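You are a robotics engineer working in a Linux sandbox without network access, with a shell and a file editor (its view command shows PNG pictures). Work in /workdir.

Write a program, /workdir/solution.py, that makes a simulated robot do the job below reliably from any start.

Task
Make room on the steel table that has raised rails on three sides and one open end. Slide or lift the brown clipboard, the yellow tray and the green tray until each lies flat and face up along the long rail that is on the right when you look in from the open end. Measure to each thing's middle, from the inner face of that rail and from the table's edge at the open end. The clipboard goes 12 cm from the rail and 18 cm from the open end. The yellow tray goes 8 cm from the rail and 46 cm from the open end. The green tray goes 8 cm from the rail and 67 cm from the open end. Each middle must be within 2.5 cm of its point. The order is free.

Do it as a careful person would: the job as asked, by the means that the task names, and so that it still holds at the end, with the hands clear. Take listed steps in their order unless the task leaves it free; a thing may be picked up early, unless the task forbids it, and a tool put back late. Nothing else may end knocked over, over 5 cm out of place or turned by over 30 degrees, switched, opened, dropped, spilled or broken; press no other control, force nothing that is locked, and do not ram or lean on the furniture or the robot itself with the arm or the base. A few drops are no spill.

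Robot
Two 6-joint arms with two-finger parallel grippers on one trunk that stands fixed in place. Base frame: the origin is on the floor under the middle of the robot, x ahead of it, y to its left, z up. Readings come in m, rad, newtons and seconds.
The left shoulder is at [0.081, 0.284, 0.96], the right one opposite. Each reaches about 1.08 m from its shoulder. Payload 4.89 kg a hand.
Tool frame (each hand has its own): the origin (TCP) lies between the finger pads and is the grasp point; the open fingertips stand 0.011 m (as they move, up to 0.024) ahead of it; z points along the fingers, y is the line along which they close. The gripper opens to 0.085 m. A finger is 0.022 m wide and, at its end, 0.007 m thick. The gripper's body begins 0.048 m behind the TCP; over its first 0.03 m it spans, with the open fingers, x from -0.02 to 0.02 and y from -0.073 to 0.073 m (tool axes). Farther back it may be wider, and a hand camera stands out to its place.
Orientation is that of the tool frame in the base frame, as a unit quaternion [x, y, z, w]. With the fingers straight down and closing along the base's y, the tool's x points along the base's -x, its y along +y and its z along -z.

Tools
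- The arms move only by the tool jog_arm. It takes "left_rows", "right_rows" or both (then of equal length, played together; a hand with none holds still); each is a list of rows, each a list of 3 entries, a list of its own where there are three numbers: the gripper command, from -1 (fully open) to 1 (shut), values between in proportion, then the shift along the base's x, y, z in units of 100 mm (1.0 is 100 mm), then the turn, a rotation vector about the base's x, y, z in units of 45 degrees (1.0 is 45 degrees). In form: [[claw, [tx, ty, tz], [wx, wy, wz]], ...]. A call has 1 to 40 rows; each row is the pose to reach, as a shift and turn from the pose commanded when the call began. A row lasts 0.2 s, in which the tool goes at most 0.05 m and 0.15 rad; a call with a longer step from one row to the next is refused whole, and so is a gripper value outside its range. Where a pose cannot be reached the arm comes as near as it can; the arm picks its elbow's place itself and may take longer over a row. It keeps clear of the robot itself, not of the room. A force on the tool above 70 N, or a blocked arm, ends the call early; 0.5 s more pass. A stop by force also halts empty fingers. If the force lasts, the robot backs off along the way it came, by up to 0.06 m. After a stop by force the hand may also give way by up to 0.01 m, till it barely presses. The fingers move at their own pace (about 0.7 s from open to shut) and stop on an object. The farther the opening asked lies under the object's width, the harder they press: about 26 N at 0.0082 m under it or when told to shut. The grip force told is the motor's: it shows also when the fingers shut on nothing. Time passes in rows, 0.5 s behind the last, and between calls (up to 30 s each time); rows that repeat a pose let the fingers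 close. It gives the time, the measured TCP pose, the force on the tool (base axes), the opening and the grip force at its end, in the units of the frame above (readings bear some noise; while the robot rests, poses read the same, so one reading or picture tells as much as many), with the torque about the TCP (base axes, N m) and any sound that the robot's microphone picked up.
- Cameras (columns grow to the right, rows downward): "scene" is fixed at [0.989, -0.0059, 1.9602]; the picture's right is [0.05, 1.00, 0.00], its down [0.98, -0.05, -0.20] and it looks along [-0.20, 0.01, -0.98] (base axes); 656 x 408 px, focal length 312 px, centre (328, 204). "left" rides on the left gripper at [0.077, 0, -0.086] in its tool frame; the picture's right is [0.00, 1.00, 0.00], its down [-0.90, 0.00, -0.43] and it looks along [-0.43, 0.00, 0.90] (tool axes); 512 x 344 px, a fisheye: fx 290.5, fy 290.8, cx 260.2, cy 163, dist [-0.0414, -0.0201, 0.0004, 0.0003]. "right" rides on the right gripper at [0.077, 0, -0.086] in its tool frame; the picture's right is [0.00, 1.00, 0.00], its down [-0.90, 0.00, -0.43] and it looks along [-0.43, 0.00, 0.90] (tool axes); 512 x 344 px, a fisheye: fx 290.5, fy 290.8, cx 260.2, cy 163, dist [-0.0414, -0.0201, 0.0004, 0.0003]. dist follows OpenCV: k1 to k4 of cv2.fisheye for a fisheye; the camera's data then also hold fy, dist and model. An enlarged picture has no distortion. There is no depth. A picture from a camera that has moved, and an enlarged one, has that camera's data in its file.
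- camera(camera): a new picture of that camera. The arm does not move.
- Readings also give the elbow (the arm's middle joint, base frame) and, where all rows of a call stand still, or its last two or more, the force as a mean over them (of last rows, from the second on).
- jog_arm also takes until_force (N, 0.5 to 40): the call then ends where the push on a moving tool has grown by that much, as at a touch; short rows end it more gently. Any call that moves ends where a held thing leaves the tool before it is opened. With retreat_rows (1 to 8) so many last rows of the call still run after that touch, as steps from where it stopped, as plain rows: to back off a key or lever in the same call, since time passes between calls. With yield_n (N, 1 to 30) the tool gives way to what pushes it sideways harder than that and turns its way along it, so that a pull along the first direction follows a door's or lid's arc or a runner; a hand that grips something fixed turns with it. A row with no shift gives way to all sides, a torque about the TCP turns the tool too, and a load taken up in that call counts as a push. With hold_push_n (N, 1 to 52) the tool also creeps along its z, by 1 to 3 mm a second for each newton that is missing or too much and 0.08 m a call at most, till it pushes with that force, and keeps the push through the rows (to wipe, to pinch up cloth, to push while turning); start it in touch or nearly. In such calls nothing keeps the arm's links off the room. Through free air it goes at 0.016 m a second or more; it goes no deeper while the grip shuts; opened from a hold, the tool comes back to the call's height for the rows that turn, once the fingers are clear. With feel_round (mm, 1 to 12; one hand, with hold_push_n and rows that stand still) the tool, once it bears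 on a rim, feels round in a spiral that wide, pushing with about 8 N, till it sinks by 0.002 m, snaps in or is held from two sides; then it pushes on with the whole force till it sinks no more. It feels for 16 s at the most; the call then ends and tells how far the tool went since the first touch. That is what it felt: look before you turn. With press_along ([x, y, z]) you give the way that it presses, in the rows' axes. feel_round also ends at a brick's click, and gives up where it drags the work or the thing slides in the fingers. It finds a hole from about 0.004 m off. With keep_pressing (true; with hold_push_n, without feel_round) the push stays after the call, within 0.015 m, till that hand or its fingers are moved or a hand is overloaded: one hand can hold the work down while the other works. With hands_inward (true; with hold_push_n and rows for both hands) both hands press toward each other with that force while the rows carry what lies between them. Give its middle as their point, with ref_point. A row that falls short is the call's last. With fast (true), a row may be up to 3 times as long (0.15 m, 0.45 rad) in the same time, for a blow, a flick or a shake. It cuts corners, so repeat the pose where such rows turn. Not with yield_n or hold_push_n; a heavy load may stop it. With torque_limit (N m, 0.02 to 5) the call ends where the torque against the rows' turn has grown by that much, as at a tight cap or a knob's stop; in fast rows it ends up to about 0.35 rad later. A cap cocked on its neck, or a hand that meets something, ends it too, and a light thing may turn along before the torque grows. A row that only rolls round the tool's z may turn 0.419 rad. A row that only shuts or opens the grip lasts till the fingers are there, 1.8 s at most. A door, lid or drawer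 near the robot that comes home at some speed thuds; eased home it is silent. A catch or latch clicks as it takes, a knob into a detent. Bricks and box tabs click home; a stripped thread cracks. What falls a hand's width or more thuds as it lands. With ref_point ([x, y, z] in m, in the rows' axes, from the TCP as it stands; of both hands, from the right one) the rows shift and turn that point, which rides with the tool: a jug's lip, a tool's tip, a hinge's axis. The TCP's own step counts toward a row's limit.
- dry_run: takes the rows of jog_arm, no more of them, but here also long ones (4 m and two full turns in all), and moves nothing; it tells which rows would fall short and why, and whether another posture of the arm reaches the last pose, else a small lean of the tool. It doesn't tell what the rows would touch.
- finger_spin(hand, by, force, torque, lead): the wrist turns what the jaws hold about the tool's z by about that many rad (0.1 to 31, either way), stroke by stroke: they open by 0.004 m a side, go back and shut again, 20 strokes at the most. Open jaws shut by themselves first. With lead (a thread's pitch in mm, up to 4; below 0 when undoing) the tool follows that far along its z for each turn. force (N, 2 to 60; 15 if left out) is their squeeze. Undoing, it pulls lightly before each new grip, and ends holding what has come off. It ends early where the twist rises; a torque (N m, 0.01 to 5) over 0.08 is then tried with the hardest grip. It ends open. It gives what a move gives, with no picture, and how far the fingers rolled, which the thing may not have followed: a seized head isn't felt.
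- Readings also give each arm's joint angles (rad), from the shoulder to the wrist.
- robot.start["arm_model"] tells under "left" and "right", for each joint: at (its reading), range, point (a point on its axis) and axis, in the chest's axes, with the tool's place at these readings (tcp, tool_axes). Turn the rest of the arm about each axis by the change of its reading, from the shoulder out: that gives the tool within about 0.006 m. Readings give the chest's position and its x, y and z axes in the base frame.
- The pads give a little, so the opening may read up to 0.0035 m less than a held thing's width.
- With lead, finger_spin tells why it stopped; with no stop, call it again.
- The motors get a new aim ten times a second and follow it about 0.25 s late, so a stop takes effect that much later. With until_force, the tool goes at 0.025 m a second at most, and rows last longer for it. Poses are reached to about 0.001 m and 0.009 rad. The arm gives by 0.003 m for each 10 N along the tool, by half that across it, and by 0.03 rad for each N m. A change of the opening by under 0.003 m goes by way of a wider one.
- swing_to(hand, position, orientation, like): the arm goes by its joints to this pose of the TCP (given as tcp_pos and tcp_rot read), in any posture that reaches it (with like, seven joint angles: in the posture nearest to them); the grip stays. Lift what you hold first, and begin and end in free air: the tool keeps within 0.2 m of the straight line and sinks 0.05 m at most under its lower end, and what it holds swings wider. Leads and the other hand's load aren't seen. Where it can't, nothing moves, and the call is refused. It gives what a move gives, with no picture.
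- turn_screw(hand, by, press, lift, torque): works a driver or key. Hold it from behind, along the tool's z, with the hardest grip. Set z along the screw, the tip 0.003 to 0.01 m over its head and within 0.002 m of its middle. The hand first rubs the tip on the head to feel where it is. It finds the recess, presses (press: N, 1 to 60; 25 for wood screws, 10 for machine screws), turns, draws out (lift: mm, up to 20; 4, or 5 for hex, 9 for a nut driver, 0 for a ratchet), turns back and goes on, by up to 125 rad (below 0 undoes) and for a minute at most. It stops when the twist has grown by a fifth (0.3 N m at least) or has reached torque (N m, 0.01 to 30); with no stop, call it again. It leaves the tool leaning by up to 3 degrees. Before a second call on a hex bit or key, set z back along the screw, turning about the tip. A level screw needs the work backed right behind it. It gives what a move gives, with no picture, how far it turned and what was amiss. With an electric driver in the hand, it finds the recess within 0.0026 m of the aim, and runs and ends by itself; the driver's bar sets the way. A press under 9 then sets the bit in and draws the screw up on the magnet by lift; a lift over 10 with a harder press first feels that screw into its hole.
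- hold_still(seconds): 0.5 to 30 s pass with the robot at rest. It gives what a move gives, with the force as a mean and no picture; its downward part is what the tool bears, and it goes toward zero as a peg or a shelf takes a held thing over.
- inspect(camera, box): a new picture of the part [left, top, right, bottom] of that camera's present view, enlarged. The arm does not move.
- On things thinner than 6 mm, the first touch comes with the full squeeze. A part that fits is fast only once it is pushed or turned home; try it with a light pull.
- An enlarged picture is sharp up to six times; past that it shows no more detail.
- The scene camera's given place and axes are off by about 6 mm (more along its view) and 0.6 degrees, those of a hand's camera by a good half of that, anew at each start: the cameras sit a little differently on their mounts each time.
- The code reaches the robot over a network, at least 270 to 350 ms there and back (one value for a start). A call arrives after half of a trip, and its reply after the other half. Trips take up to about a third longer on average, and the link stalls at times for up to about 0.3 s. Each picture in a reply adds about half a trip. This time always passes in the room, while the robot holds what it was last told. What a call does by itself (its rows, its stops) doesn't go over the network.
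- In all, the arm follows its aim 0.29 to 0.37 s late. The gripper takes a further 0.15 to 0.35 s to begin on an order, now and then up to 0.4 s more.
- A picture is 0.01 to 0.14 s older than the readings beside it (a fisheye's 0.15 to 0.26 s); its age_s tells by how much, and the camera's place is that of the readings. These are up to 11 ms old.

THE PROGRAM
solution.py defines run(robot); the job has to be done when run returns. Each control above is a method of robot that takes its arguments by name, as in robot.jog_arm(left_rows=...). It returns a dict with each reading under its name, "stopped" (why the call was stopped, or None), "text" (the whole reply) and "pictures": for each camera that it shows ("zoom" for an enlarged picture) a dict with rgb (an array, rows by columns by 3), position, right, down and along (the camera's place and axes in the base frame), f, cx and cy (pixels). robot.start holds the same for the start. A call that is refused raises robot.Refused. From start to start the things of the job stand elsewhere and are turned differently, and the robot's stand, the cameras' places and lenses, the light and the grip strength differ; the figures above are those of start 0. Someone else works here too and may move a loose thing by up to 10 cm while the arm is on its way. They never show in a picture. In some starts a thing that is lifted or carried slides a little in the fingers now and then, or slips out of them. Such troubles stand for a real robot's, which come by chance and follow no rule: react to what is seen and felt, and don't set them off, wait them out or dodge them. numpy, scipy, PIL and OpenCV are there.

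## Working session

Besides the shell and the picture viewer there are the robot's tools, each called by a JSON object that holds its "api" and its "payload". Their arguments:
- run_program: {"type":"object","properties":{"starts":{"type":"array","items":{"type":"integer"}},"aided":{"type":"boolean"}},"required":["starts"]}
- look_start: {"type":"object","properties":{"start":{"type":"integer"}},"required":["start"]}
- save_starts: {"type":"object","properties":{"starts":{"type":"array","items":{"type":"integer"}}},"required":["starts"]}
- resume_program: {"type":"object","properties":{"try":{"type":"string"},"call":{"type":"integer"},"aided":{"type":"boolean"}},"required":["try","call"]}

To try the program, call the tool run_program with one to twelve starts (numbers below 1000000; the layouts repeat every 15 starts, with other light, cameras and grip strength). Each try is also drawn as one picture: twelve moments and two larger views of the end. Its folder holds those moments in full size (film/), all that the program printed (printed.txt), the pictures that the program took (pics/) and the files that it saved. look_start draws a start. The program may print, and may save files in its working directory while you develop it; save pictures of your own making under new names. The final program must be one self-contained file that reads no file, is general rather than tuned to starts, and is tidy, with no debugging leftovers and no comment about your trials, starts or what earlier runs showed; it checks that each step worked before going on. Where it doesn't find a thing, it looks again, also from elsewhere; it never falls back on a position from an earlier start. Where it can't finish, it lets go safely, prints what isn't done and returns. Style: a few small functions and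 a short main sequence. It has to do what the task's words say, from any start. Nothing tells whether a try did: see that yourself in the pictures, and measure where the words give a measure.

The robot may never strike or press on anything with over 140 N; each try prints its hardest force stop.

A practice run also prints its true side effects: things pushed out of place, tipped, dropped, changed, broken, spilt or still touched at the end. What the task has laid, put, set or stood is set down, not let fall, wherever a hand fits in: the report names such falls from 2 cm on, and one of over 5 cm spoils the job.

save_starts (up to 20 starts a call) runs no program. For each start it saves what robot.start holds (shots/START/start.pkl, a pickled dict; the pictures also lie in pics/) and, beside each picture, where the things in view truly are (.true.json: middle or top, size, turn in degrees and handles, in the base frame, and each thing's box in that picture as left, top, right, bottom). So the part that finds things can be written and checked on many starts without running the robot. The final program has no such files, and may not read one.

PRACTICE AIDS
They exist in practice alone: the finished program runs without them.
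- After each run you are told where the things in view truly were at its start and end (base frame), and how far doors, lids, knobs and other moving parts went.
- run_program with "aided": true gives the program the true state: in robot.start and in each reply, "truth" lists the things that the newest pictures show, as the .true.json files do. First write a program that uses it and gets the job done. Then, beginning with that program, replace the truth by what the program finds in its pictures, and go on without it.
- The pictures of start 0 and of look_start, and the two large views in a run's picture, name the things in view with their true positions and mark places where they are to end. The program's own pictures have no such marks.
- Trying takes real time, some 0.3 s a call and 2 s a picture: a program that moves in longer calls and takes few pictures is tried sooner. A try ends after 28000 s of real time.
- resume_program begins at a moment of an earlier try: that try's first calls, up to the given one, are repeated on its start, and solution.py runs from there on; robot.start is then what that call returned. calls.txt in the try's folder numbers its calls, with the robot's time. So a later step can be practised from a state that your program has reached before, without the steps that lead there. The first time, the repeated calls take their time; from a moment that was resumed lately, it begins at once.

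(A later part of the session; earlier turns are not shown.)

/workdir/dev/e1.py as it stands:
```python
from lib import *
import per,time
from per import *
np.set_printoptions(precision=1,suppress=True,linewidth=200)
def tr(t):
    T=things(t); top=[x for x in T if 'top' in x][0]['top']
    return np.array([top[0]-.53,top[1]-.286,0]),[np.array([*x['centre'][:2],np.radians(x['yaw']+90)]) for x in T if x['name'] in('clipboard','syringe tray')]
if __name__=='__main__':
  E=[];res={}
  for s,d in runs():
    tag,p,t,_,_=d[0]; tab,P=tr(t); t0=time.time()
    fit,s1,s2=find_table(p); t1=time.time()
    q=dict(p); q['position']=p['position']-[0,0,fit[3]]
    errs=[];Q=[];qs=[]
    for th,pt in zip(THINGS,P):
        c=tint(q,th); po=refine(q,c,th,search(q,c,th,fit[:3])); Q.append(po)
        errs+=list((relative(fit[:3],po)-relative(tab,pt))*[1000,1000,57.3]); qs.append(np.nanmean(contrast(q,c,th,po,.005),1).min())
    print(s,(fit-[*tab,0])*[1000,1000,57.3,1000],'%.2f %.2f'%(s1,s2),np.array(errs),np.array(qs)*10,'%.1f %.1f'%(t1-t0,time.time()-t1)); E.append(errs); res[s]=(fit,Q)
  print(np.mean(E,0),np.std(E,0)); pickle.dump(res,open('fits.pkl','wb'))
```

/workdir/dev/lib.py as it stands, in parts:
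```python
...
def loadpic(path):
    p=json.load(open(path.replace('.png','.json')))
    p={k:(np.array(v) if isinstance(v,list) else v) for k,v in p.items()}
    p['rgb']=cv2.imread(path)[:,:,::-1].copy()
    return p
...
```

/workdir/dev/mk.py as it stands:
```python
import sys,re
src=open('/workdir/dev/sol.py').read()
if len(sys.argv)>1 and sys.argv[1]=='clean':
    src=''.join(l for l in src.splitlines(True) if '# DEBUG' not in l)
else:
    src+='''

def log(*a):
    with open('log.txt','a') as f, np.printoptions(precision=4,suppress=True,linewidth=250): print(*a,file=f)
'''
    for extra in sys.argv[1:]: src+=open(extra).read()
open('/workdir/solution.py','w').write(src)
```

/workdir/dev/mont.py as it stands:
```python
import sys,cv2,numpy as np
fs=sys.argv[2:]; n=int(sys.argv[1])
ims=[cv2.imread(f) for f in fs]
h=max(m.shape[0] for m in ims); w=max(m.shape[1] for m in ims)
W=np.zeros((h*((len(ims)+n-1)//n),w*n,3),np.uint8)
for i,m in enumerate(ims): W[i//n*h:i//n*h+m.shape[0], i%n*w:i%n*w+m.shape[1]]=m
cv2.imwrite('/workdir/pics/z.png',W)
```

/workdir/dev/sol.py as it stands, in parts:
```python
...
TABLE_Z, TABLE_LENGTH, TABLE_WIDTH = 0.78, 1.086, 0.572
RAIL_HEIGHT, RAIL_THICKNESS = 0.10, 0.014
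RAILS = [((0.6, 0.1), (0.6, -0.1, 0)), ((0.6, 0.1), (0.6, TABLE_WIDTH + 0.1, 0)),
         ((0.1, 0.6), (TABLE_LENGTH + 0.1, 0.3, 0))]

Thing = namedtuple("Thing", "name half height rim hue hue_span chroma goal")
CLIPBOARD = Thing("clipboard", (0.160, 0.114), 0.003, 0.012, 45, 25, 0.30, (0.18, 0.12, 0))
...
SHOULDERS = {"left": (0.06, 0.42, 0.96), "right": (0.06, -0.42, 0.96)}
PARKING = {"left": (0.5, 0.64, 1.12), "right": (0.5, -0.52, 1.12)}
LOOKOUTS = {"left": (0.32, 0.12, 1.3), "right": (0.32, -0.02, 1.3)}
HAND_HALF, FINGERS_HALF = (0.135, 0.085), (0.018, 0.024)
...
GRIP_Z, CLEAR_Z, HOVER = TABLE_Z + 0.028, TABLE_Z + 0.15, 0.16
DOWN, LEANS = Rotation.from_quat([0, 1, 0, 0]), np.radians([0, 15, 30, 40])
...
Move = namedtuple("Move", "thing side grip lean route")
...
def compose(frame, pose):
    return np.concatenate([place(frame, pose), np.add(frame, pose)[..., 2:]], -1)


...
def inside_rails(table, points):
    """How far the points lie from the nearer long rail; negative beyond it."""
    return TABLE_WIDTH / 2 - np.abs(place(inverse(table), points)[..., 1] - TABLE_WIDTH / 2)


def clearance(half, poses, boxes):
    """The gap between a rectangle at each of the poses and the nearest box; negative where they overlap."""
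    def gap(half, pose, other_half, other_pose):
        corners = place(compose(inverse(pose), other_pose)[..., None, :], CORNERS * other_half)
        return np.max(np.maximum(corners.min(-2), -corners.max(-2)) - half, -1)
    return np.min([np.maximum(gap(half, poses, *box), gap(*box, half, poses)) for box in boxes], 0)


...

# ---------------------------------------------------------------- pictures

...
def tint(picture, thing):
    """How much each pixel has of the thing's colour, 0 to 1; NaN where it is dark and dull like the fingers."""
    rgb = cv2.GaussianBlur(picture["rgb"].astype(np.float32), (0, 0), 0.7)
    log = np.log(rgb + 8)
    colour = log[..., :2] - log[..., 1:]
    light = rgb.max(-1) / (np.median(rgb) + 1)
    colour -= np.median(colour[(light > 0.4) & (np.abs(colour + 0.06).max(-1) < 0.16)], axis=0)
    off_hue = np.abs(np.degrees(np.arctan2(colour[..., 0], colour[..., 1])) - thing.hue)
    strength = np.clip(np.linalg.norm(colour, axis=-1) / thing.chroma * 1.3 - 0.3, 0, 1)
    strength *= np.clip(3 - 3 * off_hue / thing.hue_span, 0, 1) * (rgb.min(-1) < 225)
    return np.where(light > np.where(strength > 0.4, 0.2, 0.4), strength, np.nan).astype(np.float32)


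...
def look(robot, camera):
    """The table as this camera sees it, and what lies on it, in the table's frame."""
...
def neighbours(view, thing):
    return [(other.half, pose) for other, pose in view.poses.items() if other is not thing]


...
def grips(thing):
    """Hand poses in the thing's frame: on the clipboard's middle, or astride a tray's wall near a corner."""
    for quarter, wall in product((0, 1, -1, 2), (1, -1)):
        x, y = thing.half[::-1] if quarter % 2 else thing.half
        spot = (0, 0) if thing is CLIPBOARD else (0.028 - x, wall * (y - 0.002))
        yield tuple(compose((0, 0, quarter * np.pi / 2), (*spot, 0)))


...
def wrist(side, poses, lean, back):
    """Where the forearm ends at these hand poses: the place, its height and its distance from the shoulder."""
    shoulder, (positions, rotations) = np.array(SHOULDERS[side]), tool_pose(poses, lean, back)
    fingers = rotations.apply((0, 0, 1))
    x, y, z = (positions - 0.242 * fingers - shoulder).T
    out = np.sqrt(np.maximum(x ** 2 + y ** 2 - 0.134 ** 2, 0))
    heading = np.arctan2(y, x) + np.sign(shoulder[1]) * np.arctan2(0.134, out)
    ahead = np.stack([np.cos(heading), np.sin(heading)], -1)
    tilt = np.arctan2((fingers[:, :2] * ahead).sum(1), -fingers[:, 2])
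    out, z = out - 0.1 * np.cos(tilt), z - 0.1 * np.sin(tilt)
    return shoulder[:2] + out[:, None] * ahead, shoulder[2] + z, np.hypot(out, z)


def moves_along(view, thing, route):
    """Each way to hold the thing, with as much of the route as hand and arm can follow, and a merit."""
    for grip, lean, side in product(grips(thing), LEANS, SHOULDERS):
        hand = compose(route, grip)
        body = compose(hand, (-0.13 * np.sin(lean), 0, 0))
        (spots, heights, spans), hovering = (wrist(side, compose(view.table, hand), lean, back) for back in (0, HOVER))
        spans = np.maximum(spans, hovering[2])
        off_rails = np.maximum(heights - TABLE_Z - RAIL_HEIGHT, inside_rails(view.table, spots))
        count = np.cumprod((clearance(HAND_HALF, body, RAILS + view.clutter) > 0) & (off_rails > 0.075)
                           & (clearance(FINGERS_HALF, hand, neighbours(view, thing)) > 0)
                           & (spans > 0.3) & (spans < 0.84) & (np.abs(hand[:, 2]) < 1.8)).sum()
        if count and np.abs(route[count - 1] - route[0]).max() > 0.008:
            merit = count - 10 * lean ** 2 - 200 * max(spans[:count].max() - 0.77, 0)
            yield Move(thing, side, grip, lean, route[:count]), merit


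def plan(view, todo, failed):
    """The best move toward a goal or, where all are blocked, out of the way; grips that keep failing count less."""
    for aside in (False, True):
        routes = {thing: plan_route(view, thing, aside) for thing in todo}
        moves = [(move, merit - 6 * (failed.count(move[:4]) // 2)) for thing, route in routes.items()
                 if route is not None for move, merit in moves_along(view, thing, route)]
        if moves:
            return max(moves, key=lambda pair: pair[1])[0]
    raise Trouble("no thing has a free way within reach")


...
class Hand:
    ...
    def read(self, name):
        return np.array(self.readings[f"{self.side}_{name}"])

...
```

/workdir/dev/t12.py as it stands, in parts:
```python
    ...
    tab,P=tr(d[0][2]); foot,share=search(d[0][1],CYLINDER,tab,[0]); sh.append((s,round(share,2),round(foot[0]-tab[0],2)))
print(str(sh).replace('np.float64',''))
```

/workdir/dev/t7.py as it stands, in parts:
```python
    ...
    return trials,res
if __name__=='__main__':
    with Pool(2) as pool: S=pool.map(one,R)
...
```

```bash
cd /workdir/dev; python3 - <<'E'
s=open('sol.py').read()
def rep(a,b):
    global s
    assert s.count(a)==1,a
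    s=s.replace(a,b)
rep('''Thing = namedtuple("Thing"''','''# The colour shows over the width `rim` from the edge; hue (degrees) and chroma are of (log R/G, log G/B).
Thing = namedtuple("Thing"''')
rep('''PARKING = {''','''WRIST_TO_TCP, WRIST_LINK, WRIST_OFFSET = 0.242, 0.1, 0.134
PARKING = {''')
rep('''    log = np.log(rgb + 8)
    colour = log[..., :2] - log[..., 1:]
''','''    colour = -np.diff(np.log(rgb + 8))
''')
rep('positions - 0.242 * fingers','positions - WRIST_TO_TCP * fingers')
rep('- 0.134 ** 2, 0))','- WRIST_OFFSET ** 2, 0))')
rep('np.arctan2(0.134, out)','np.arctan2(WRIST_OFFSET, out)')
rep('out, z = out - 0.1 * np.cos(tilt), z - 0.1 * np.sin(tilt)','out, z = out - WRIST_LINK * np.cos(tilt), z - WRIST_LINK * np.sin(tilt)')
a=s.index('def moves_along('); b=s.index('def plan(')
s=s[:a]+'''def follow(view, thing, hand, side, lean):
    """How many of these hand poses in a row are clear and within reach, and how far each stretches the arm."""
    spots, heights, spans = wrist(side, compose(view.table, hand), lean, 0)
    spans = np.maximum(spans, wrist(side, compose(view.table, hand), lean, HOVER)[2])
    hand_clear = clearance(HAND_HALF, compose(hand, (-0.13 * np.sin(lean), 0, 0)), RAILS + view.clutter) > 0
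    fingers_clear = clearance(FINGERS_HALF, hand, neighbours(view, thing)) > 0
    forearm_clear = np.maximum(heights - TABLE_Z - RAIL_HEIGHT, inside_rails(view.table, spots)) > 0.075
    in_reach = (spans > 0.3) & (spans < 0.84) & (np.abs(hand[:, 2]) < 1.8)
    return np.cumprod(hand_clear & fingers_clear & forearm_clear & in_reach).sum(), spans


def moves_along(view, thing, route):
    """Each way to hold the thing, with as much of the route as the arm can follow, and a merit."""
    for grip, lean, side in product(grips(thing), LEANS, SHOULDERS):
        count, spans = follow(view, thing, compose(route, grip), side, lean)
        if count and np.abs(route[count - 1] - route[0]).max() > 0.008:
            merit = count - 10 * lean ** 2 - 200 * max(spans[:count].max() - 0.77, 0)
            yield Move(thing, side, grip, lean, route[:count]), merit


'''+s[b:]
open('sol.py','w').write(s)
E
time timeout 570 python3 t13.py wild 60 2>&1 | sed 's/np.float64//g; s/array//g' | cut -c1-420
```

```text
ok 53 of 60 moves [ 0  0  1 13 26 16  3  1] lean (([ 0, 15, 30, 40]), ([142,  64,  37,   7])) right 26
7 True 4 0.8122663104906876 [('c', 'l', 0, 38), ('y', 'l', 15, 30), ('y', 'l', 0, 38), ('g', 'l', 40, 38)]
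10 True 4 0.850414274278207 [('c', 'l', 0, 38), ('y', 'l', 0, 25), ('y', 'l', 0, 38), ('g', 'l', 30, 37)]
12 True 4 0.8342160572866483 [('g', 'l', 30, 33), ('c', 'l', 0, 38), ('g', 'l', 15, 38), ('y', 'l', 15, 38)]
17 True 6 0.8511241833009445 [('c', 'l', 0, 38), ('y', 'l', 0, 22), ('y', 'l', 0, 38), ('g', 'l', 30, 13), ('g', 'l', 15, 28), ('g', 'l', 15, 38)]
20 False 3 0.7759980281011554 [('y', 'l', 0, 38), ('c', 'l', 0, 38), ('g', 'l', 0, 38)] [([ 0.58,  0.4 , -0.16]), ([0.46 , 0.083, 0.   ]), ([0.18 , 0.375, 0.37 ])]
29 False 2 0.7296753686330899 [('c', 'l', 0, 38), ('y', 'l', 0, 38)] [([ 0.38 ,  0.375, -0.369]), ([0.46 , 0.083, 0.   ]), ([0.167, 0.163, 0.819])]
34 False 3 0.7274098417642991 [('c', 'l', 0, 38), ('y', 'l', 0, 38), ('g', 'l', 0, 38)] [([0.605, 0.375, 1.458]), ([0.46 , 0.083, 0.   ]), ([0.18 , 0.375, 1.395])]
36 False 4 0.8413041458215519 [('y', 'l', 30, 28), ('y', 'l', 15, 38), ('c', 'l', 0, 38), ('g', 'l', 0, 38)] [([0.455, 0.4  , 0.111]), ([0.46 , 0.083, 0.   ]), ([0.18 , 0.35 , 0.095])]
41 False 3 0.7555651454991286 [('c', 'l', 0, 38), ('y', 'l', 0, 38), ('g', 'l', 0, 38)] [([0.53 , 0.3  , 0.018]), ([0.46 , 0.083, 0.   ]), ([0.23 , 0.45 , 1.553])]
47 False 5 0.7623799106022555 [('c', 'l', 0, 38), ('y', 'l', 30, 15), ('y', 'l', 30, 30), ('y', 'l', 0, 38), ('g', 'l', 0, 38)] [([ 0.505,  0.375, -1.245]), ([0.46 , 0.083, 0.   ]), ([ 0.255,  0.375, -1.377])]
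50 True 4 0.8274095014214733 [('c', 'l', 0, 38), ('y', 'l', 0, 32), ('y', 'l', 0, 38), ('g', 'l', 30, 38)]
53 True 5 0.8216548712359745 [('c', 'l', 0, 38), ('y', 'l', 0, 38), ('g', 'l', 40, 25), ('g', 'l', 15, 28), ('g', 'l', 15, 38)]
54 True 4 0.8437447644165953 [('c', 'l', 0, 38), ('g', 'l', 30, 37), ('y', 'l', 0, 25), ('y', 'l', 0, 38)]
55 True 4 0.8052248134717133 [('c', 'l', 0, 38), ('y', 'l', 0, 38), ('g', 'r', 30, 17), ('g', 'l', 15, 38)]
57 True 4 0.8404953728592709 [('c', 'l', 0, 38), ('g', 'l', 30, 33), ('g', 'l', 15, 38), ('y', 'l', 15, 38)]
59 False 3 0.6754040806691937 [('y', 'l', 0, 38), ('c', 'l', 0, 38), ('g', 'r', 0, 38)] [([ 0.555,  0.35 , -0.287]), ([0.46 , 0.083, 0.   ]), ([0.18 , 0.45 , 0.038])]
real	4m14.550s
user	7m30.623s
sys	0m39.524s
```

```bash
cd /workdir/dev; python3 mk.py clean; awk 'length>120{print FILENAME": "FNR": "length}' ../solution.py; cp ../solution.py final_v1.py; md5sum ../solution.py
```

```text
1a500ce4a99eee54181c9a5b5b5f38ff  ../solution.py
```

{"api": "run_program", "payload": {"starts": [300,301,302,303,304,305,306,307,308,309,310,311]}}

```text
start 300: the program ran to its end; ended at 184 s after 56 calls; force stops 0; side effects: none; picture: runs/020_start300/film.png
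truly, at the start (base frame, m): clipboard middle [0.51, 0.246, 0.789], turned -90.0 degrees; collecting table top [0.83, 0.155, 0.78], turned -90.0 degrees; syringe tray middle [0.771, 0.078, 0.79], turned -90.0 degrees; syringe tray middle [1.066, 0.207, 0.79], turned -90.0 degrees
truly, at the end (base frame, m): clipboard middle [0.483, -0.005, 0.789], turned -90.0 degrees; collecting table top [0.83, 0.155, 0.78], turned -90.0 degrees; syringe tray middle [0.76, -0.046, 0.79], turned -91.0 degrees; syringe tray middle [0.968, -0.044, 0.79], turned -90.0 degrees
All three lie in place.

start 301: the program ran to its end; ended at 184 s after 56 calls; force stops 0; side effects: none; picture: runs/020_start301/film.png
truly, at the start (base frame, m): clipboard middle [0.597, 0.279, 0.789], turned -90.0 degrees; collecting table top [0.83, 0.155, 0.78], turned -90.0 degrees; syringe tray middle [0.796, 0.023, 0.79], turned -90.0 degrees; syringe tray middle [1.025, 0.189, 0.79], turned -90.0 degrees
truly, at the end (base frame, m): clipboard middle [0.482, -0.004, 0.789], turned -89.0 degrees; collecting table top [0.83, 0.155, 0.78], turned -90.0 degrees; syringe tray middle [0.759, -0.051, 0.79], turned -90.0 degrees; syringe tray middle [0.969, -0.048, 0.79], turned -90.0 degrees
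All three lie in place.

start 302: the program ran to its end; ended at 286 s after 86 calls; force stops 0; side effects: none; picture: runs/020_start302/film.png
truly, at the start (base frame, m): clipboard middle [0.382, 0.168, 0.789], turned -90.0 degrees; collecting table top [0.78, 0.105, 0.78], turned -90.0 degrees; syringe tray middle [0.72, 0.089, 0.79], turned -90.0 degrees; syringe tray middle [0.91, 0.306, 0.79], turned -90.0 degrees
truly, at the end (base frame, m): clipboard middle [0.425, -0.066, 0.789], turned -90.0 degrees; collecting table top [0.78, 0.105, 0.78], turned -90.0 degrees; syringe tray middle [0.703, -0.102, 0.79], turned -90.0 degrees; syringe tray middle [0.917, -0.099, 0.79], turned -89.0 degrees
Looking again: the clipboard has been moved.
All three lie in place.

start 303: the program ran to its end; ended at 280 s after 84 calls; force stops 0; side effects: none; picture: runs/020_start303/film.png
truly, at the start (base frame, m): clipboard middle [0.452, 0.144, 0.789], turned -90.0 degrees; collecting table top [0.78, 0.055, 0.78], turned -90.0 degrees; syringe tray middle [0.782, -0.021, 0.79], turned -90.0 degrees; syringe tray middle [1.042, 0.042, 0.79], turned -90.0 degrees
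truly, at the end (base frame, m): clipboard middle [0.431, -0.109, 0.789], turned -89.0 degrees; collecting table top [0.78, 0.055, 0.78], turned -90.0 degrees; syringe tray middle [0.711, -0.149, 0.79], turned -90.0 degrees; syringe tray middle [0.924, -0.146, 0.79], turned -90.0 degrees
Looking again: the clipboard has been moved.
All three lie in place.

start 304: the program ran to its end; ended at 285 s after 83 calls; force stops 0; side effects: none; picture: runs/020_start304/film.png
truly, at the start (base frame, m): clipboard middle [0.341, 0.048, 0.789], turned -90.0 degrees; collecting table top [0.73, 0.055, 0.78], turned -90.0 degrees; syringe tray middle [0.689, 0.012, 0.79], turned -90.0 degrees; syringe tray middle [0.777, 0.179, 0.79], turned -90.0 degrees
truly, at the end (base frame, m): clipboard middle [0.373, -0.106, 0.789], turned -90.0 degrees; collecting table top [0.73, 0.055, 0.78], turned -90.0 degrees; syringe tray middle [0.654, -0.147, 0.79], turned -90.0 degrees; syringe tray middle [0.864, -0.144, 0.79], turned -90.0 degrees
Looking again: the clipboard has been moved.
All three lie in place.

start 305: the program ran to its end; ended at 187 s after 56 calls; force stops 0; side effects: none; picture: runs/020_start305/film.png
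truly, at the start (base frame, m): clipboard middle [0.47, 0.324, 0.789], turned -90.0 degrees; collecting table top [0.83, 0.155, 0.78], turned -90.0 degrees; syringe tray middle [0.754, 0.091, 0.79], turned -90.0 degrees; syringe tray middle [0.901, 0.283, 0.79], turned -90.0 degrees
truly, at the end (base frame, m): clipboard middle [0.483, -0.008, 0.789], turned -90.0 degrees; collecting table top [0.83, 0.155, 0.78], turned -90.0 degrees; syringe tray middle [0.766, -0.05, 0.79], turned -90.0 degrees; syringe tray middle [0.976, -0.049, 0.79], turned -90.0 degrees
All three lie in place.

start 306: the program ran to its end; ended at 187 s after 56 calls; force stops 0; side effects: none; picture: runs/020_start306/film.png
truly, at the start (base frame, m): clipboard middle [0.43, 0.225, 0.789], turned -90.0 degrees; collecting table top [0.78, 0.055, 0.78], turned -90.0 degrees; syringe tray middle [0.742, -0.002, 0.79], turned -90.0 degrees; syringe tray middle [1.005, 0.172, 0.79], turned -90.0 degrees
truly, at the end (base frame, m): clipboard middle [0.43, -0.112, 0.789], turned -90.0 degrees; collecting table top [0.78, 0.055, 0.78], turned -90.0 degrees; syringe tray middle [0.714, -0.15, 0.79], turned -90.0 degrees; syringe tray middle [0.922, -0.152, 0.79], turned -90.0 degrees
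All three lie in place.

start 307: the program ran to its end; ended at 186 s after 56 calls; force stops 0; side effects: none; picture: runs/020_start307/film.png
truly, at the start (base frame, m): clipboard middle [0.418, 0.167, 0.789], turned -90.0 degrees; collecting table top [0.73, 0.155, 0.78], turned -90.0 degrees; syringe tray middle [0.68, 0.037, 0.79], turned -90.0 degrees; syringe tray middle [0.957, 0.16, 0.79], turned -90.0 degrees
truly, at the end (base frame, m): clipboard middle [0.38, -0.004, 0.789], turned -90.0 degrees; collecting table top [0.73, 0.155, 0.78], turned -90.0 degrees; syringe tray middle [0.662, -0.046, 0.79], turned -90.0 degrees; syringe tray middle [0.873, -0.047, 0.79], turned -90.0 degrees
All three lie in place.

start 308: the program ran to its end; ended at 183 s after 56 calls; force stops 0; side effects: none; picture: runs/020_start308/film.png
truly, at the start (base frame, m): clipboard middle [0.391, 0.159, 0.789], turned -90.0 degrees; collecting table top [0.78, 0.105, 0.78], turned -90.0 degrees; syringe tray middle [0.72, -0.022, 0.79], turned -90.0 degrees; syringe tray middle [0.948, 0.231, 0.79], turned -90.0 degrees
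truly, at the end (base frame, m): clipboard middle [0.43, -0.056, 0.789], turned -90.0 degrees; collecting table top [0.78, 0.105, 0.78], turned -90.0 degrees; syringe tray middle [0.711, -0.101, 0.79], turned -90.0 degrees; syringe tray middle [0.919, -0.097, 0.79], turned -90.0 degrees
All three lie in place.

start 309: the program ran to its end; ended at 186 s after 56 calls; force stops 0; side effects: none; picture: runs/020_start309/film.png
truly, at the start (base frame, m): clipboard middle [0.394, 0.162, 0.789], turned -90.0 degrees; collecting table top [0.73, 0.105, 0.78], turned -90.0 degrees; syringe tray middle [0.665, 0.031, 0.79], turned -90.0 degrees; syringe tray middle [1.0, 0.075, 0.79], turned -90.0 degrees
truly, at the end (base frame, m): clipboard middle [0.38, -0.056, 0.789], turned -90.0 degrees; collecting table top [0.73, 0.105, 0.78], turned -90.0 degrees; syringe tray middle [0.661, -0.097, 0.79], turned -90.0 degrees; syringe tray middle [0.871, -0.099, 0.79], turned -90.0 degrees
All three lie in place.

start 310: the program ran to its end; ended at 188 s after 56 calls; force stops 0; side effects: none; picture: runs/020_start310/film.png
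truly, at the start (base frame, m): clipboard middle [0.363, 0.198, 0.789], turned -90.0 degrees; collecting table top [0.73, 0.105, 0.78], turned -90.0 degrees; syringe tray middle [0.681, 0.005, 0.79], turned -90.0 degrees; syringe tray middle [0.883, 0.198, 0.79], turned -90.0 degrees
truly, at the end (base frame, m): clipboard middle [0.38, -0.055, 0.789], turned -90.0 degrees; collecting table top [0.73, 0.105, 0.78], turned -90.0 degrees; syringe tray middle [0.656, -0.096, 0.79], turned -90.0 degrees; syringe tray middle [0.865, -0.095, 0.79], turned -90.0 degrees
All three lie in place.

start 311: the program ran to its end; ended at 226 s after 71 calls; force stops 0; side effects: none; picture: runs/020_start311/film.png
truly, at the start (base frame, m): clipboard middle [0.589, 0.244, 0.789], turned -90.0 degrees; collecting table top [0.78, 0.105, 0.78], turned -90.0 degrees; syringe tray middle [0.744, 0.013, 0.79], turned -90.0 degrees; syringe tray middle [0.981, 0.077, 0.79], turned -90.0 degrees
truly, at the end (base frame, m): clipboard middle [0.43, -0.055, 0.789], turned -90.0 degrees; collecting table top [0.78, 0.105, 0.78], turned -90.0 degrees; syringe tray middle [0.711, -0.099, 0.79], turned -90.0 degrees; syringe tray middle [0.919, -0.1, 0.79], turned -90.0 degrees
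Looking again: the green tray's wall is not in the fingers.
All three lie in place.
```

```bash
md5sum /workdir/solution.py; python3 - <<'E'
import numpy as np
D={300:(.83,.155,.483,-.005,.76,-.046,.968,-.044),301:(.83,.155,.482,-.004,.759,-.051,.969,-.048),302:(.78,.105,.425,-.066,.703,-.102,.917,-.099),303:(.78,.055,.431,-.109,.711,-.149,.924,-.146),304:(.73,.055,.373,-.106,.654,-.147,.864,-.144),305:(.83,.155,.483,-.008,.766,-.05,.976,-.049),306:(.78,.055,.43,-.112,.714,-.15,.922,-.152),307:(.73,.155,.38,-.004,.662,-.046,.873,-.047),308:(.78,.105,.43,-.056,.711,-.101,.919,-.097),309:(.73,.105,.38,-.056,.661,-.097,.871,-.099),310:(.73,.105,.38,-.055,.656,-.096,.865,-.095),311:(.78,.105,.43,-.055,.711,-.099,.919,-.1)}
G=np.array([(.18,.12),(.46,.08),(.67,.08)])
for s,v in D.items():
    v=np.reshape(v,(4,2)); print(s,(np.linalg.norm(v[1:]-(v[0]-(.53,.286))-G,axis=1)*1000).round(1))
E
```

```text
1a500ce4a99eee54181c9a5b5b5f38ff  /workdir/solution.py
300 [6.7 5.  7.3]
301 [7.3 1.  3.2]
302 [7.1 7.1 3.6]
303 [2.2 2.2 6.4]
304 [8.6 7.2 9.2]
305 [4.2 6.1 6.3]
306 [1.  4.1 2.2]
307 [7.  5.4 5. ]
308 [5.  1.  4.1]
309 [5.  4.1 2.2]
310 [6.  6.4 7.8]
311 [6.  2.2 1.4]
```

{"api": "run_program", "payload": {"starts": [312,313,314,4500,4503,4513,45001,45006,45009,450014,450002,450011]}}

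```text
start 312: the program ran to its end; ended at 228 s after 71 calls; force stops 0; side effects: none; picture: runs/021_start312/film.png
truly, at the start (base frame, m): clipboard middle [0.385, 0.056, 0.789], turned -90.0 degrees; collecting table top [0.78, 0.105, 0.78], turned -90.0 degrees; syringe tray middle [0.734, -0.018, 0.79], turned -90.0 degrees; syringe tray middle [0.874, 0.15, 0.79], turned -90.0 degrees
truly, at the end (base frame, m): clipboard middle [0.436, -0.056, 0.789], turned -90.0 degrees; collecting table top [0.78, 0.105, 0.78], turned -90.0 degrees; syringe tray middle [0.716, -0.097, 0.79], turned -90.0 degrees; syringe tray middle [0.925, -0.097, 0.79], turned -90.0 degrees
Looking again: the green tray's wall is not in the fingers.
All three lie in place.

start 313: the program ran to its end; ended at 229 s after 68 calls; force stops 0; side effects: none; picture: runs/021_start313/film.png
truly, at the start (base frame, m): clipboard middle [0.567, -0.058, 0.789], turned -90.0 degrees; collecting table top [0.83, 0.105, 0.78], turned -90.0 degrees; syringe tray middle [0.833, -0.006, 0.79], turned -90.0 degrees; syringe tray middle [1.022, 0.113, 0.79], turned -90.0 degrees
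truly, at the end (base frame, m): clipboard middle [0.483, -0.06, 0.789], turned -90.0 degrees; collecting table top [0.83, 0.105, 0.78], turned -90.0 degrees; syringe tray middle [0.758, -0.099, 0.79], turned -90.0 degrees; syringe tray middle [0.966, -0.101, 0.79], turned -90.0 degrees
Looking again: the clipboard has been moved.
All three lie in place.

start 314: the program ran to its end; ended at 331 s after 104 calls; force stops 0; side effects: none; picture: runs/021_start314/film.png
truly, at the start (base frame, m): clipboard middle [0.365, 0.062, 0.789], turned -90.0 degrees; collecting table top [0.73, 0.105, 0.78], turned -90.0 degrees; syringe tray middle [0.704, 0.013, 0.79], turned -90.0 degrees; syringe tray middle [0.813, 0.27, 0.79], turned -90.0 degrees
truly, at the end (base frame, m): clipboard middle [0.384, -0.056, 0.789], turned -89.0 degrees; collecting table top [0.73, 0.105, 0.78], turned -90.0 degrees; syringe tray middle [0.666, -0.098, 0.79], turned -90.0 degrees; syringe tray middle [0.872, -0.097, 0.79], turned -90.0 degrees
Looking with the scene camera: the rails do not show.
Looking with the scene camera: the rails do not show.
Looking with the scene camera: the rails do not show.
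Looking with the scene camera: the rails do not show.
Looking with the scene camera: the rails do not show.
Looking with the scene camera: the rails do not show.
Looking with the scene camera: the rails do not show.
Looking with the scene camera: the rails do not show.
Looking with the scene camera: the rails do not show.
Looking with the scene camera: the rails do not show.
All three lie in place.

start 4500: the program ran to its end; ended at 234 s after 68 calls; force stops 0; side effects: none; picture: runs/021_start4500/film.png
truly, at the start (base frame, m): clipboard middle [0.51, 0.246, 0.789], turned -90.0 degrees; collecting table top [0.83, 0.155, 0.78], turned -90.0 degrees; syringe tray middle [0.771, 0.078, 0.79], turned -90.0 degrees; syringe tray middle [1.066, 0.207, 0.79], turned -90.0 degrees
truly, at the end (base frame, m): clipboard middle [0.481, -0.003, 0.789], turned -90.0 degrees; collecting table top [0.83, 0.155, 0.78], turned -90.0 degrees; syringe tray middle [0.763, -0.047, 0.79], turned -90.0 degrees; syringe tray middle [0.971, -0.048, 0.79], turned -90.0 degrees
Looking again: the fingers missed the yellow tray.
All three lie in place.

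start 4503: the program ran to its end; ended at 189 s after 56 calls; force stops 0; side effects: none; picture: runs/021_start4503/film.png
truly, at the start (base frame, m): clipboard middle [0.452, 0.144, 0.789], turned -90.0 degrees; collecting table top [0.78, 0.055, 0.78], turned -90.0 degrees; syringe tray middle [0.782, -0.021, 0.79], turned -90.0 degrees; syringe tray middle [1.042, 0.042, 0.79], turned -90.0 degrees
truly, at the end (base frame, m): clipboard middle [0.426, -0.105, 0.789], turned -90.0 degrees; collecting table top [0.78, 0.055, 0.78], turned -90.0 degrees; syringe tray middle [0.71, -0.15, 0.79], turned -90.0 degrees; syringe tray middle [0.922, -0.147, 0.79], turned -90.0 degrees
All three lie in place.

start 4513: the program ran to its end; ended at 187 s after 55 calls; force stops 0; side effects: none; picture: runs/021_start4513/film.png
truly, at the start (base frame, m): clipboard middle [0.567, -0.058, 0.789], turned -90.0 degrees; collecting table top [0.83, 0.105, 0.78], turned -90.0 degrees; syringe tray middle [0.833, -0.006, 0.79], turned -90.0 degrees; syringe tray middle [1.022, 0.113, 0.79], turned -90.0 degrees
truly, at the end (base frame, m): clipboard middle [0.483, -0.055, 0.789], turned -90.0 degrees; collecting table top [0.83, 0.105, 0.78], turned -90.0 degrees; syringe tray middle [0.76, -0.096, 0.79], turned -90.0 degrees; syringe tray middle [0.971, -0.096, 0.79], turned -90.0 degrees
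All three lie in place.

start 45001: the program ran to its end; ended at 186 s after 56 calls; force stops 0; side effects: none; picture: runs/021_start45001/film.png
truly, at the start (base frame, m): clipboard middle [0.597, 0.279, 0.789], turned -90.0 degrees; collecting table top [0.83, 0.155, 0.78], turned -90.0 degrees; syringe tray middle [0.796, 0.023, 0.79], turned -90.0 degrees; syringe tray middle [1.025, 0.189, 0.79], turned -90.0 degrees
truly, at the end (base frame, m): clipboard middle [0.481, -0.006, 0.789], turned -90.0 degrees; collecting table top [0.83, 0.155, 0.78], turned -90.0 degrees; syringe tray middle [0.762, -0.048, 0.79], turned -90.0 degrees; syringe tray middle [0.97, -0.045, 0.79], turned -91.0 degrees
All three lie in place.

start 45006: the program ran to its end; ended at 235 s after 71 calls; force stops 0; side effects: none; picture: runs/021_start45006/film.png
truly, at the start (base frame, m): clipboard middle [0.43, 0.225, 0.789], turned -90.0 degrees; collecting table top [0.78, 0.055, 0.78], turned -90.0 degrees; syringe tray middle [0.742, -0.002, 0.79], turned -90.0 degrees; syringe tray middle [1.005, 0.172, 0.79], turned -90.0 degrees
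truly, at the end (base frame, m): clipboard middle [0.431, -0.107, 0.789], turned -90.0 degrees; collecting table top [0.78, 0.055, 0.78], turned -90.0 degrees; syringe tray middle [0.713, -0.147, 0.79], turned -90.0 degrees; syringe tray middle [0.924, -0.149, 0.79], turned -90.0 degrees
Looking again: the green tray's wall is not in the fingers.
All three lie in place.

start 45009: the program ran to its end; ended at 663 s after 189 calls; force stops 0; side effects: none; picture: runs/021_start45009/film.png
truly, at the start (base frame, m): clipboard middle [0.394, 0.162, 0.789], turned -90.0 degrees; collecting table top [0.73, 0.105, 0.78], turned -90.0 degrees; syringe tray middle [0.665, 0.031, 0.79], turned -90.0 degrees; syringe tray middle [1.0, 0.075, 0.79], turned -90.0 degrees
truly, at the end (base frame, m): clipboard middle [0.38, -0.056, 0.789], turned -90.0 degrees; collecting table top [0.73, 0.105, 0.78], turned -90.0 degrees; syringe tray middle [0.658, -0.096, 0.79], turned -90.0 degrees; syringe tray middle [1.0, 0.075, 0.79], turned -90.0 degrees
Not in place: clipboard, yellow tray, green tray.

start 450014: the program ran to its end; ended at 246 s after 73 calls; force stops 0; side effects: none; picture: runs/021_start450014/film.png
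truly, at the start (base frame, m): clipboard middle [0.365, 0.062, 0.789], turned -90.0 degrees; collecting table top [0.73, 0.105, 0.78], turned -90.0 degrees; syringe tray middle [0.704, 0.013, 0.79], turned -90.0 degrees; syringe tray middle [0.813, 0.27, 0.79], turned -90.0 degrees
truly, at the end (base frame, m): clipboard middle [0.379, -0.059, 0.789], turned -90.0 degrees; collecting table top [0.73, 0.105, 0.78], turned -90.0 degrees; syringe tray middle [0.657, -0.099, 0.79], turned -90.0 degrees; syringe tray middle [0.868, -0.1, 0.79], turned -90.0 degrees
All three lie in place.

start 450002: the program ran to its end; ended at 249 s after 73 calls; force stops 0; side effects: none; picture: runs/021_start450002/film.png
truly, at the start (base frame, m): clipboard middle [0.382, 0.168, 0.789], turned -90.0 degrees; collecting table top [0.78, 0.105, 0.78], turned -90.0 degrees; syringe tray middle [0.72, 0.089, 0.79], turned -90.0 degrees; syringe tray middle [0.91, 0.306, 0.79], turned -90.0 degrees
truly, at the end (base frame, m): clipboard middle [0.427, -0.057, 0.789], turned -90.0 degrees; collecting table top [0.78, 0.105, 0.78], turned -90.0 degrees; syringe tray middle [0.71, -0.097, 0.79], turned -90.0 degrees; syringe tray middle [0.921, -0.096, 0.79], turned -90.0 degrees
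All three lie in place.

start 450011: the program ran to its end; ended at 185 s after 56 calls; force stops 0; side effects: none; picture: runs/021_start450011/film.png
truly, at the start (base frame, m): clipboard middle [0.589, 0.244, 0.789], turned -90.0 degrees; collecting table top [0.78, 0.105, 0.78], turned -90.0 degrees; syringe tray middle [0.744, 0.013, 0.79], turned -90.0 degrees; syringe tray middle [0.981, 0.077, 0.79], turned -90.0 degrees
truly, at the end (base frame, m): clipboard middle [0.442, -0.052, 0.789], turned -90.0 degrees; collecting table top [0.78, 0.105, 0.78], turned -90.0 degrees; syringe tray middle [0.719, -0.099, 0.79], turned -90.0 degrees; syringe tray middle [0.927, -0.099, 0.79], turned -90.0 degrees
All three lie in place.
```

```bash
cd /workdir/dev; cat > t19.py <<'E'
"""Replay the surveys of a run from its pictures."""
import sol,sys,numpy as np,glob
from sol import *
from lib import loadpic
from multiprocessing import Pool
LOG=[]; sol.log=lambda *a:LOG.append(a)
np.set_printoptions(precision=3,suppress=True,linewidth=220)
class Fake:
    def __init__(s,pics): s.pics=list(pics)
    def camera(s,camera): return {'pictures':{camera:loadpic(s.pics.pop(0))}}
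    def inspect(s,camera,box): return {'pictures':{'zoom':loadpic(s.pics.pop(0))}}
def one(f):
    LOG.clear()
    try: v=look(Fake(f),'scene'); r=(v.table,round(v.scale,3),*v.poses.values())
    except Exception as e: r=(repr(e),)
    return (f[0][-13:],f[-1][-12:],*r,*[l[1:] for l in LOG if l[0] in('rails','edge')])
if __name__=='__main__':
  for d in sys.argv[1:]:
    F=[x for x in sorted(glob.glob(f'/workdir/runs/{d}/pics/*.png')) if '/000_' not in x]; print('==',d)
    with Pool(2) as p:
        for r in p.map(one,[F[i:i+5] for i,f in enumerate(F) if 'scene' in f][:6]): print(str(r).replace('array','').replace('np.float64','').replace(',','').replace('  ',' '))
E
python3 t19.py 021_start45009 021_start450011 021_start314
```

```text
== 021_start45009
('004_scene.png' '009_zoom.png' ([ 0.195 -0.192 0.001]) (0.994) ([0.194 0.342 0.001]) ([0.467 0.212 0.001]) ([0.802 0.256 0.003]) (([ 0.28 -0.192 0.001 0.994]) (0.7792518712134915)) (([-0.134 -0.096 -0.083 -0.077]) ([0.914 0.919 0.89 0.634])))
('025_scene.png' '030_zoom.png' ([ 0.194 -0.192 0.001]) (0.994) ([0.182 0.124 0.002]) ([0.468 0.212 0.002]) ([0.803 0.256 0.003]) (([ 0.28 -0.192 0.001 0.994]) (0.7824902770815151)) (([-0.134 -0.096 -0.084 -0.078]) ([0.913 0.918 0.875 0.607])))
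('048_scene.png' '053_zoom.png' ([ 0.183 -0.193 0.002]) (0.994) ([0.193 0.125 0.002]) ([ 0.472 0.084 -0.001]) ([0.814 0.256 0.001]) (([ 0.28 -0.193 0.002 0.994]) (0.7716728461367366)) (([-0.133 -0.095 -0.084]) ([0.913 0.918 0.866])))
('068_scene.png' '072_zoom.png' ([ 0.195 -0.192 0.001]) (0.994) ([ 0.167 0.123 -0.001]) ([0.46 0.084 0.001]) ([0.802 0.256 0.002]) (([ 0.28 -0.192 0.001 0.994]) (0.7763770666713191)) (([-0.133 -0.097 -0.083 -0.078]) ([0.912 0.906 0.843 0.605])))
('087_scene.png' '091_zoom.png' ([ 0.183 -0.193 0.002]) (0.994) ([ 0.193 0.124 -0.001]) ([0.472 0.084 0.001]) ([0.814 0.256 0.002]) (([ 0.28 -0.193 0.002 0.994]) (0.7711301128656086)) (([-0.133 -0.095 -0.084]) ([0.913 0.918 0.868])))
('105_scene.png' '109_zoom.png' ([ 0.195 -0.192 0.001]) (0.994) ([ 0.168 0.122 -0.  ]) ([0.46 0.084 0.001]) ([0.802 0.256 0.002]) (([ 0.28 -0.192 0.001 0.994]) (0.7728920341185089)) (([-0.134 -0.097 -0.083 -0.078]) ([0.912 0.907 0.843 0.61 ])))
== 021_start450011
('004_scene.png' '009_zoom.png' ([ 0.268 -0.2  0.008]) (1.006) ([ 0.334 0.424 -0.002]) ([ 0.487 0.195 -0.002]) ([ 0.723 0.258 -0.  ]) (([ 0.28 -0.2  0.008 1.006]) (0.7904652187180814)) (([-0.114 -0.068 -0.01 ]) ([0.921 0.917 0.828])))
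('025_scene.png' '030_zoom.png' ([ 0.268 -0.2  0.008]) (1.006) ([0.188 0.13 0.002]) ([ 0.487 0.195 -0.002]) ([ 0.723 0.258 -0.  ]) (([ 0.28 -0.2  0.008 1.006]) (0.7848969155400611)) (([-0.114 -0.068 -0.01 ]) ([0.922 0.916 0.833])))
('048_scene.png' '053_zoom.png' ([ 0.268 -0.199 0.008]) (1.005) ([0.188 0.13 0.006]) ([ 0.462 0.085 -0.003]) ([ 0.724 0.258 -0.  ]) (([ 0.28 -0.199 0.008 1.005]) (0.7916940234243529)) (([-0.114 -0.068 -0.01 ]) ([0.923 0.918 0.845])))
('070_scene.png' '074_zoom.png' ([ 0.268 -0.197 0.008]) (1.002) ([0.188 0.128 0.002]) ([ 0.463 0.083 -0.001]) ([ 0.671 0.081 -0.  ]) (([ 0.28 -0.197 0.008 1.002]) (0.7827305901449458)) (([-0.114 -0.068 -0.01 ]) ([0.922 0.918 0.862])))
== 021_start314
('004_scene.png' '016_zoom.png' "Trouble('the rails do not show')" (([ 0.28 -0.185 0.006 0.979]) (0.5383365053662916)))
('008_scene.png' '018_zoom.png' "Trouble('the rails do not show')" (([ 0.28 -0.185 0.006 0.979]) (0.5363100059430527)))
('034_scene.png' '046_zoom.png' "Trouble('the rails do not show')" (([ 0.28 -0.182 0.004 0.978]) (0.515448379110639)))
('038_scene.png' '048_zoom.png' "Trouble('the rails do not show')" (([ 0.28 -0.181 0.003 0.978]) (0.5137225681979327)))
('066_scene.png' '076_zoom.png' "Trouble('the rails do not show')" (([ 0.28 -0.176 0.003 0.975]) (0.5129720964594052)))
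('069_scene.png' '077_zoom.png' "Trouble('the rails do not show')" (([ 0.28 -0.176 0.003 0.976]) (0.5134172165292876)))
```

View /workdir/runs/021_start45009/film.png

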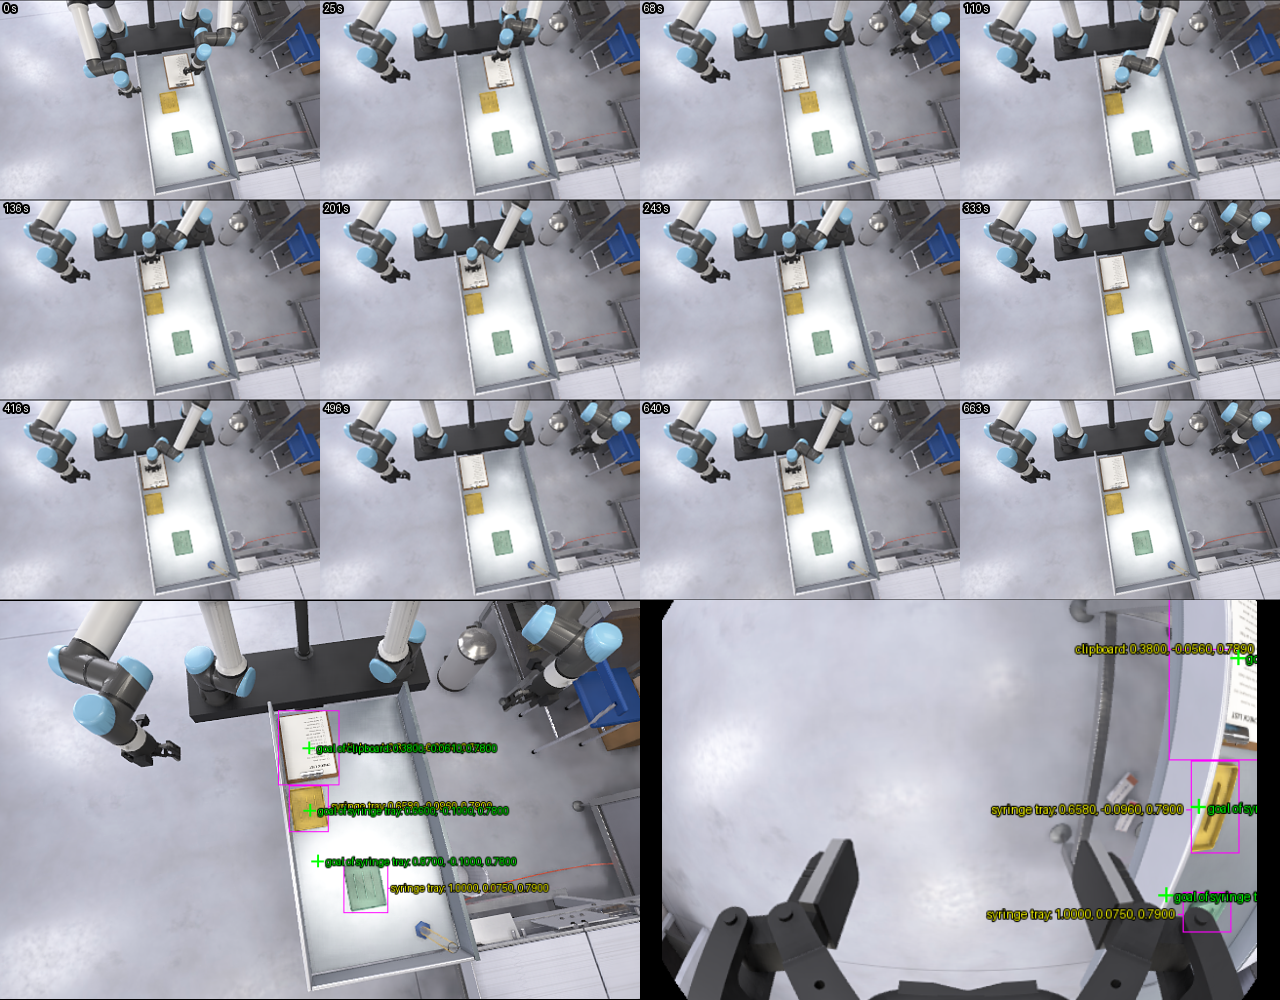

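```bash
cd /workdir/runs; python3 /workdir/dev/mont.py 2 021_start45009/pics/053_zoom.png 021_start450011/pics/053_zoom.png 021_start314/pics/004_scene.png 021_start45009/pics/048_scene.png
```

```text
(no output)
```

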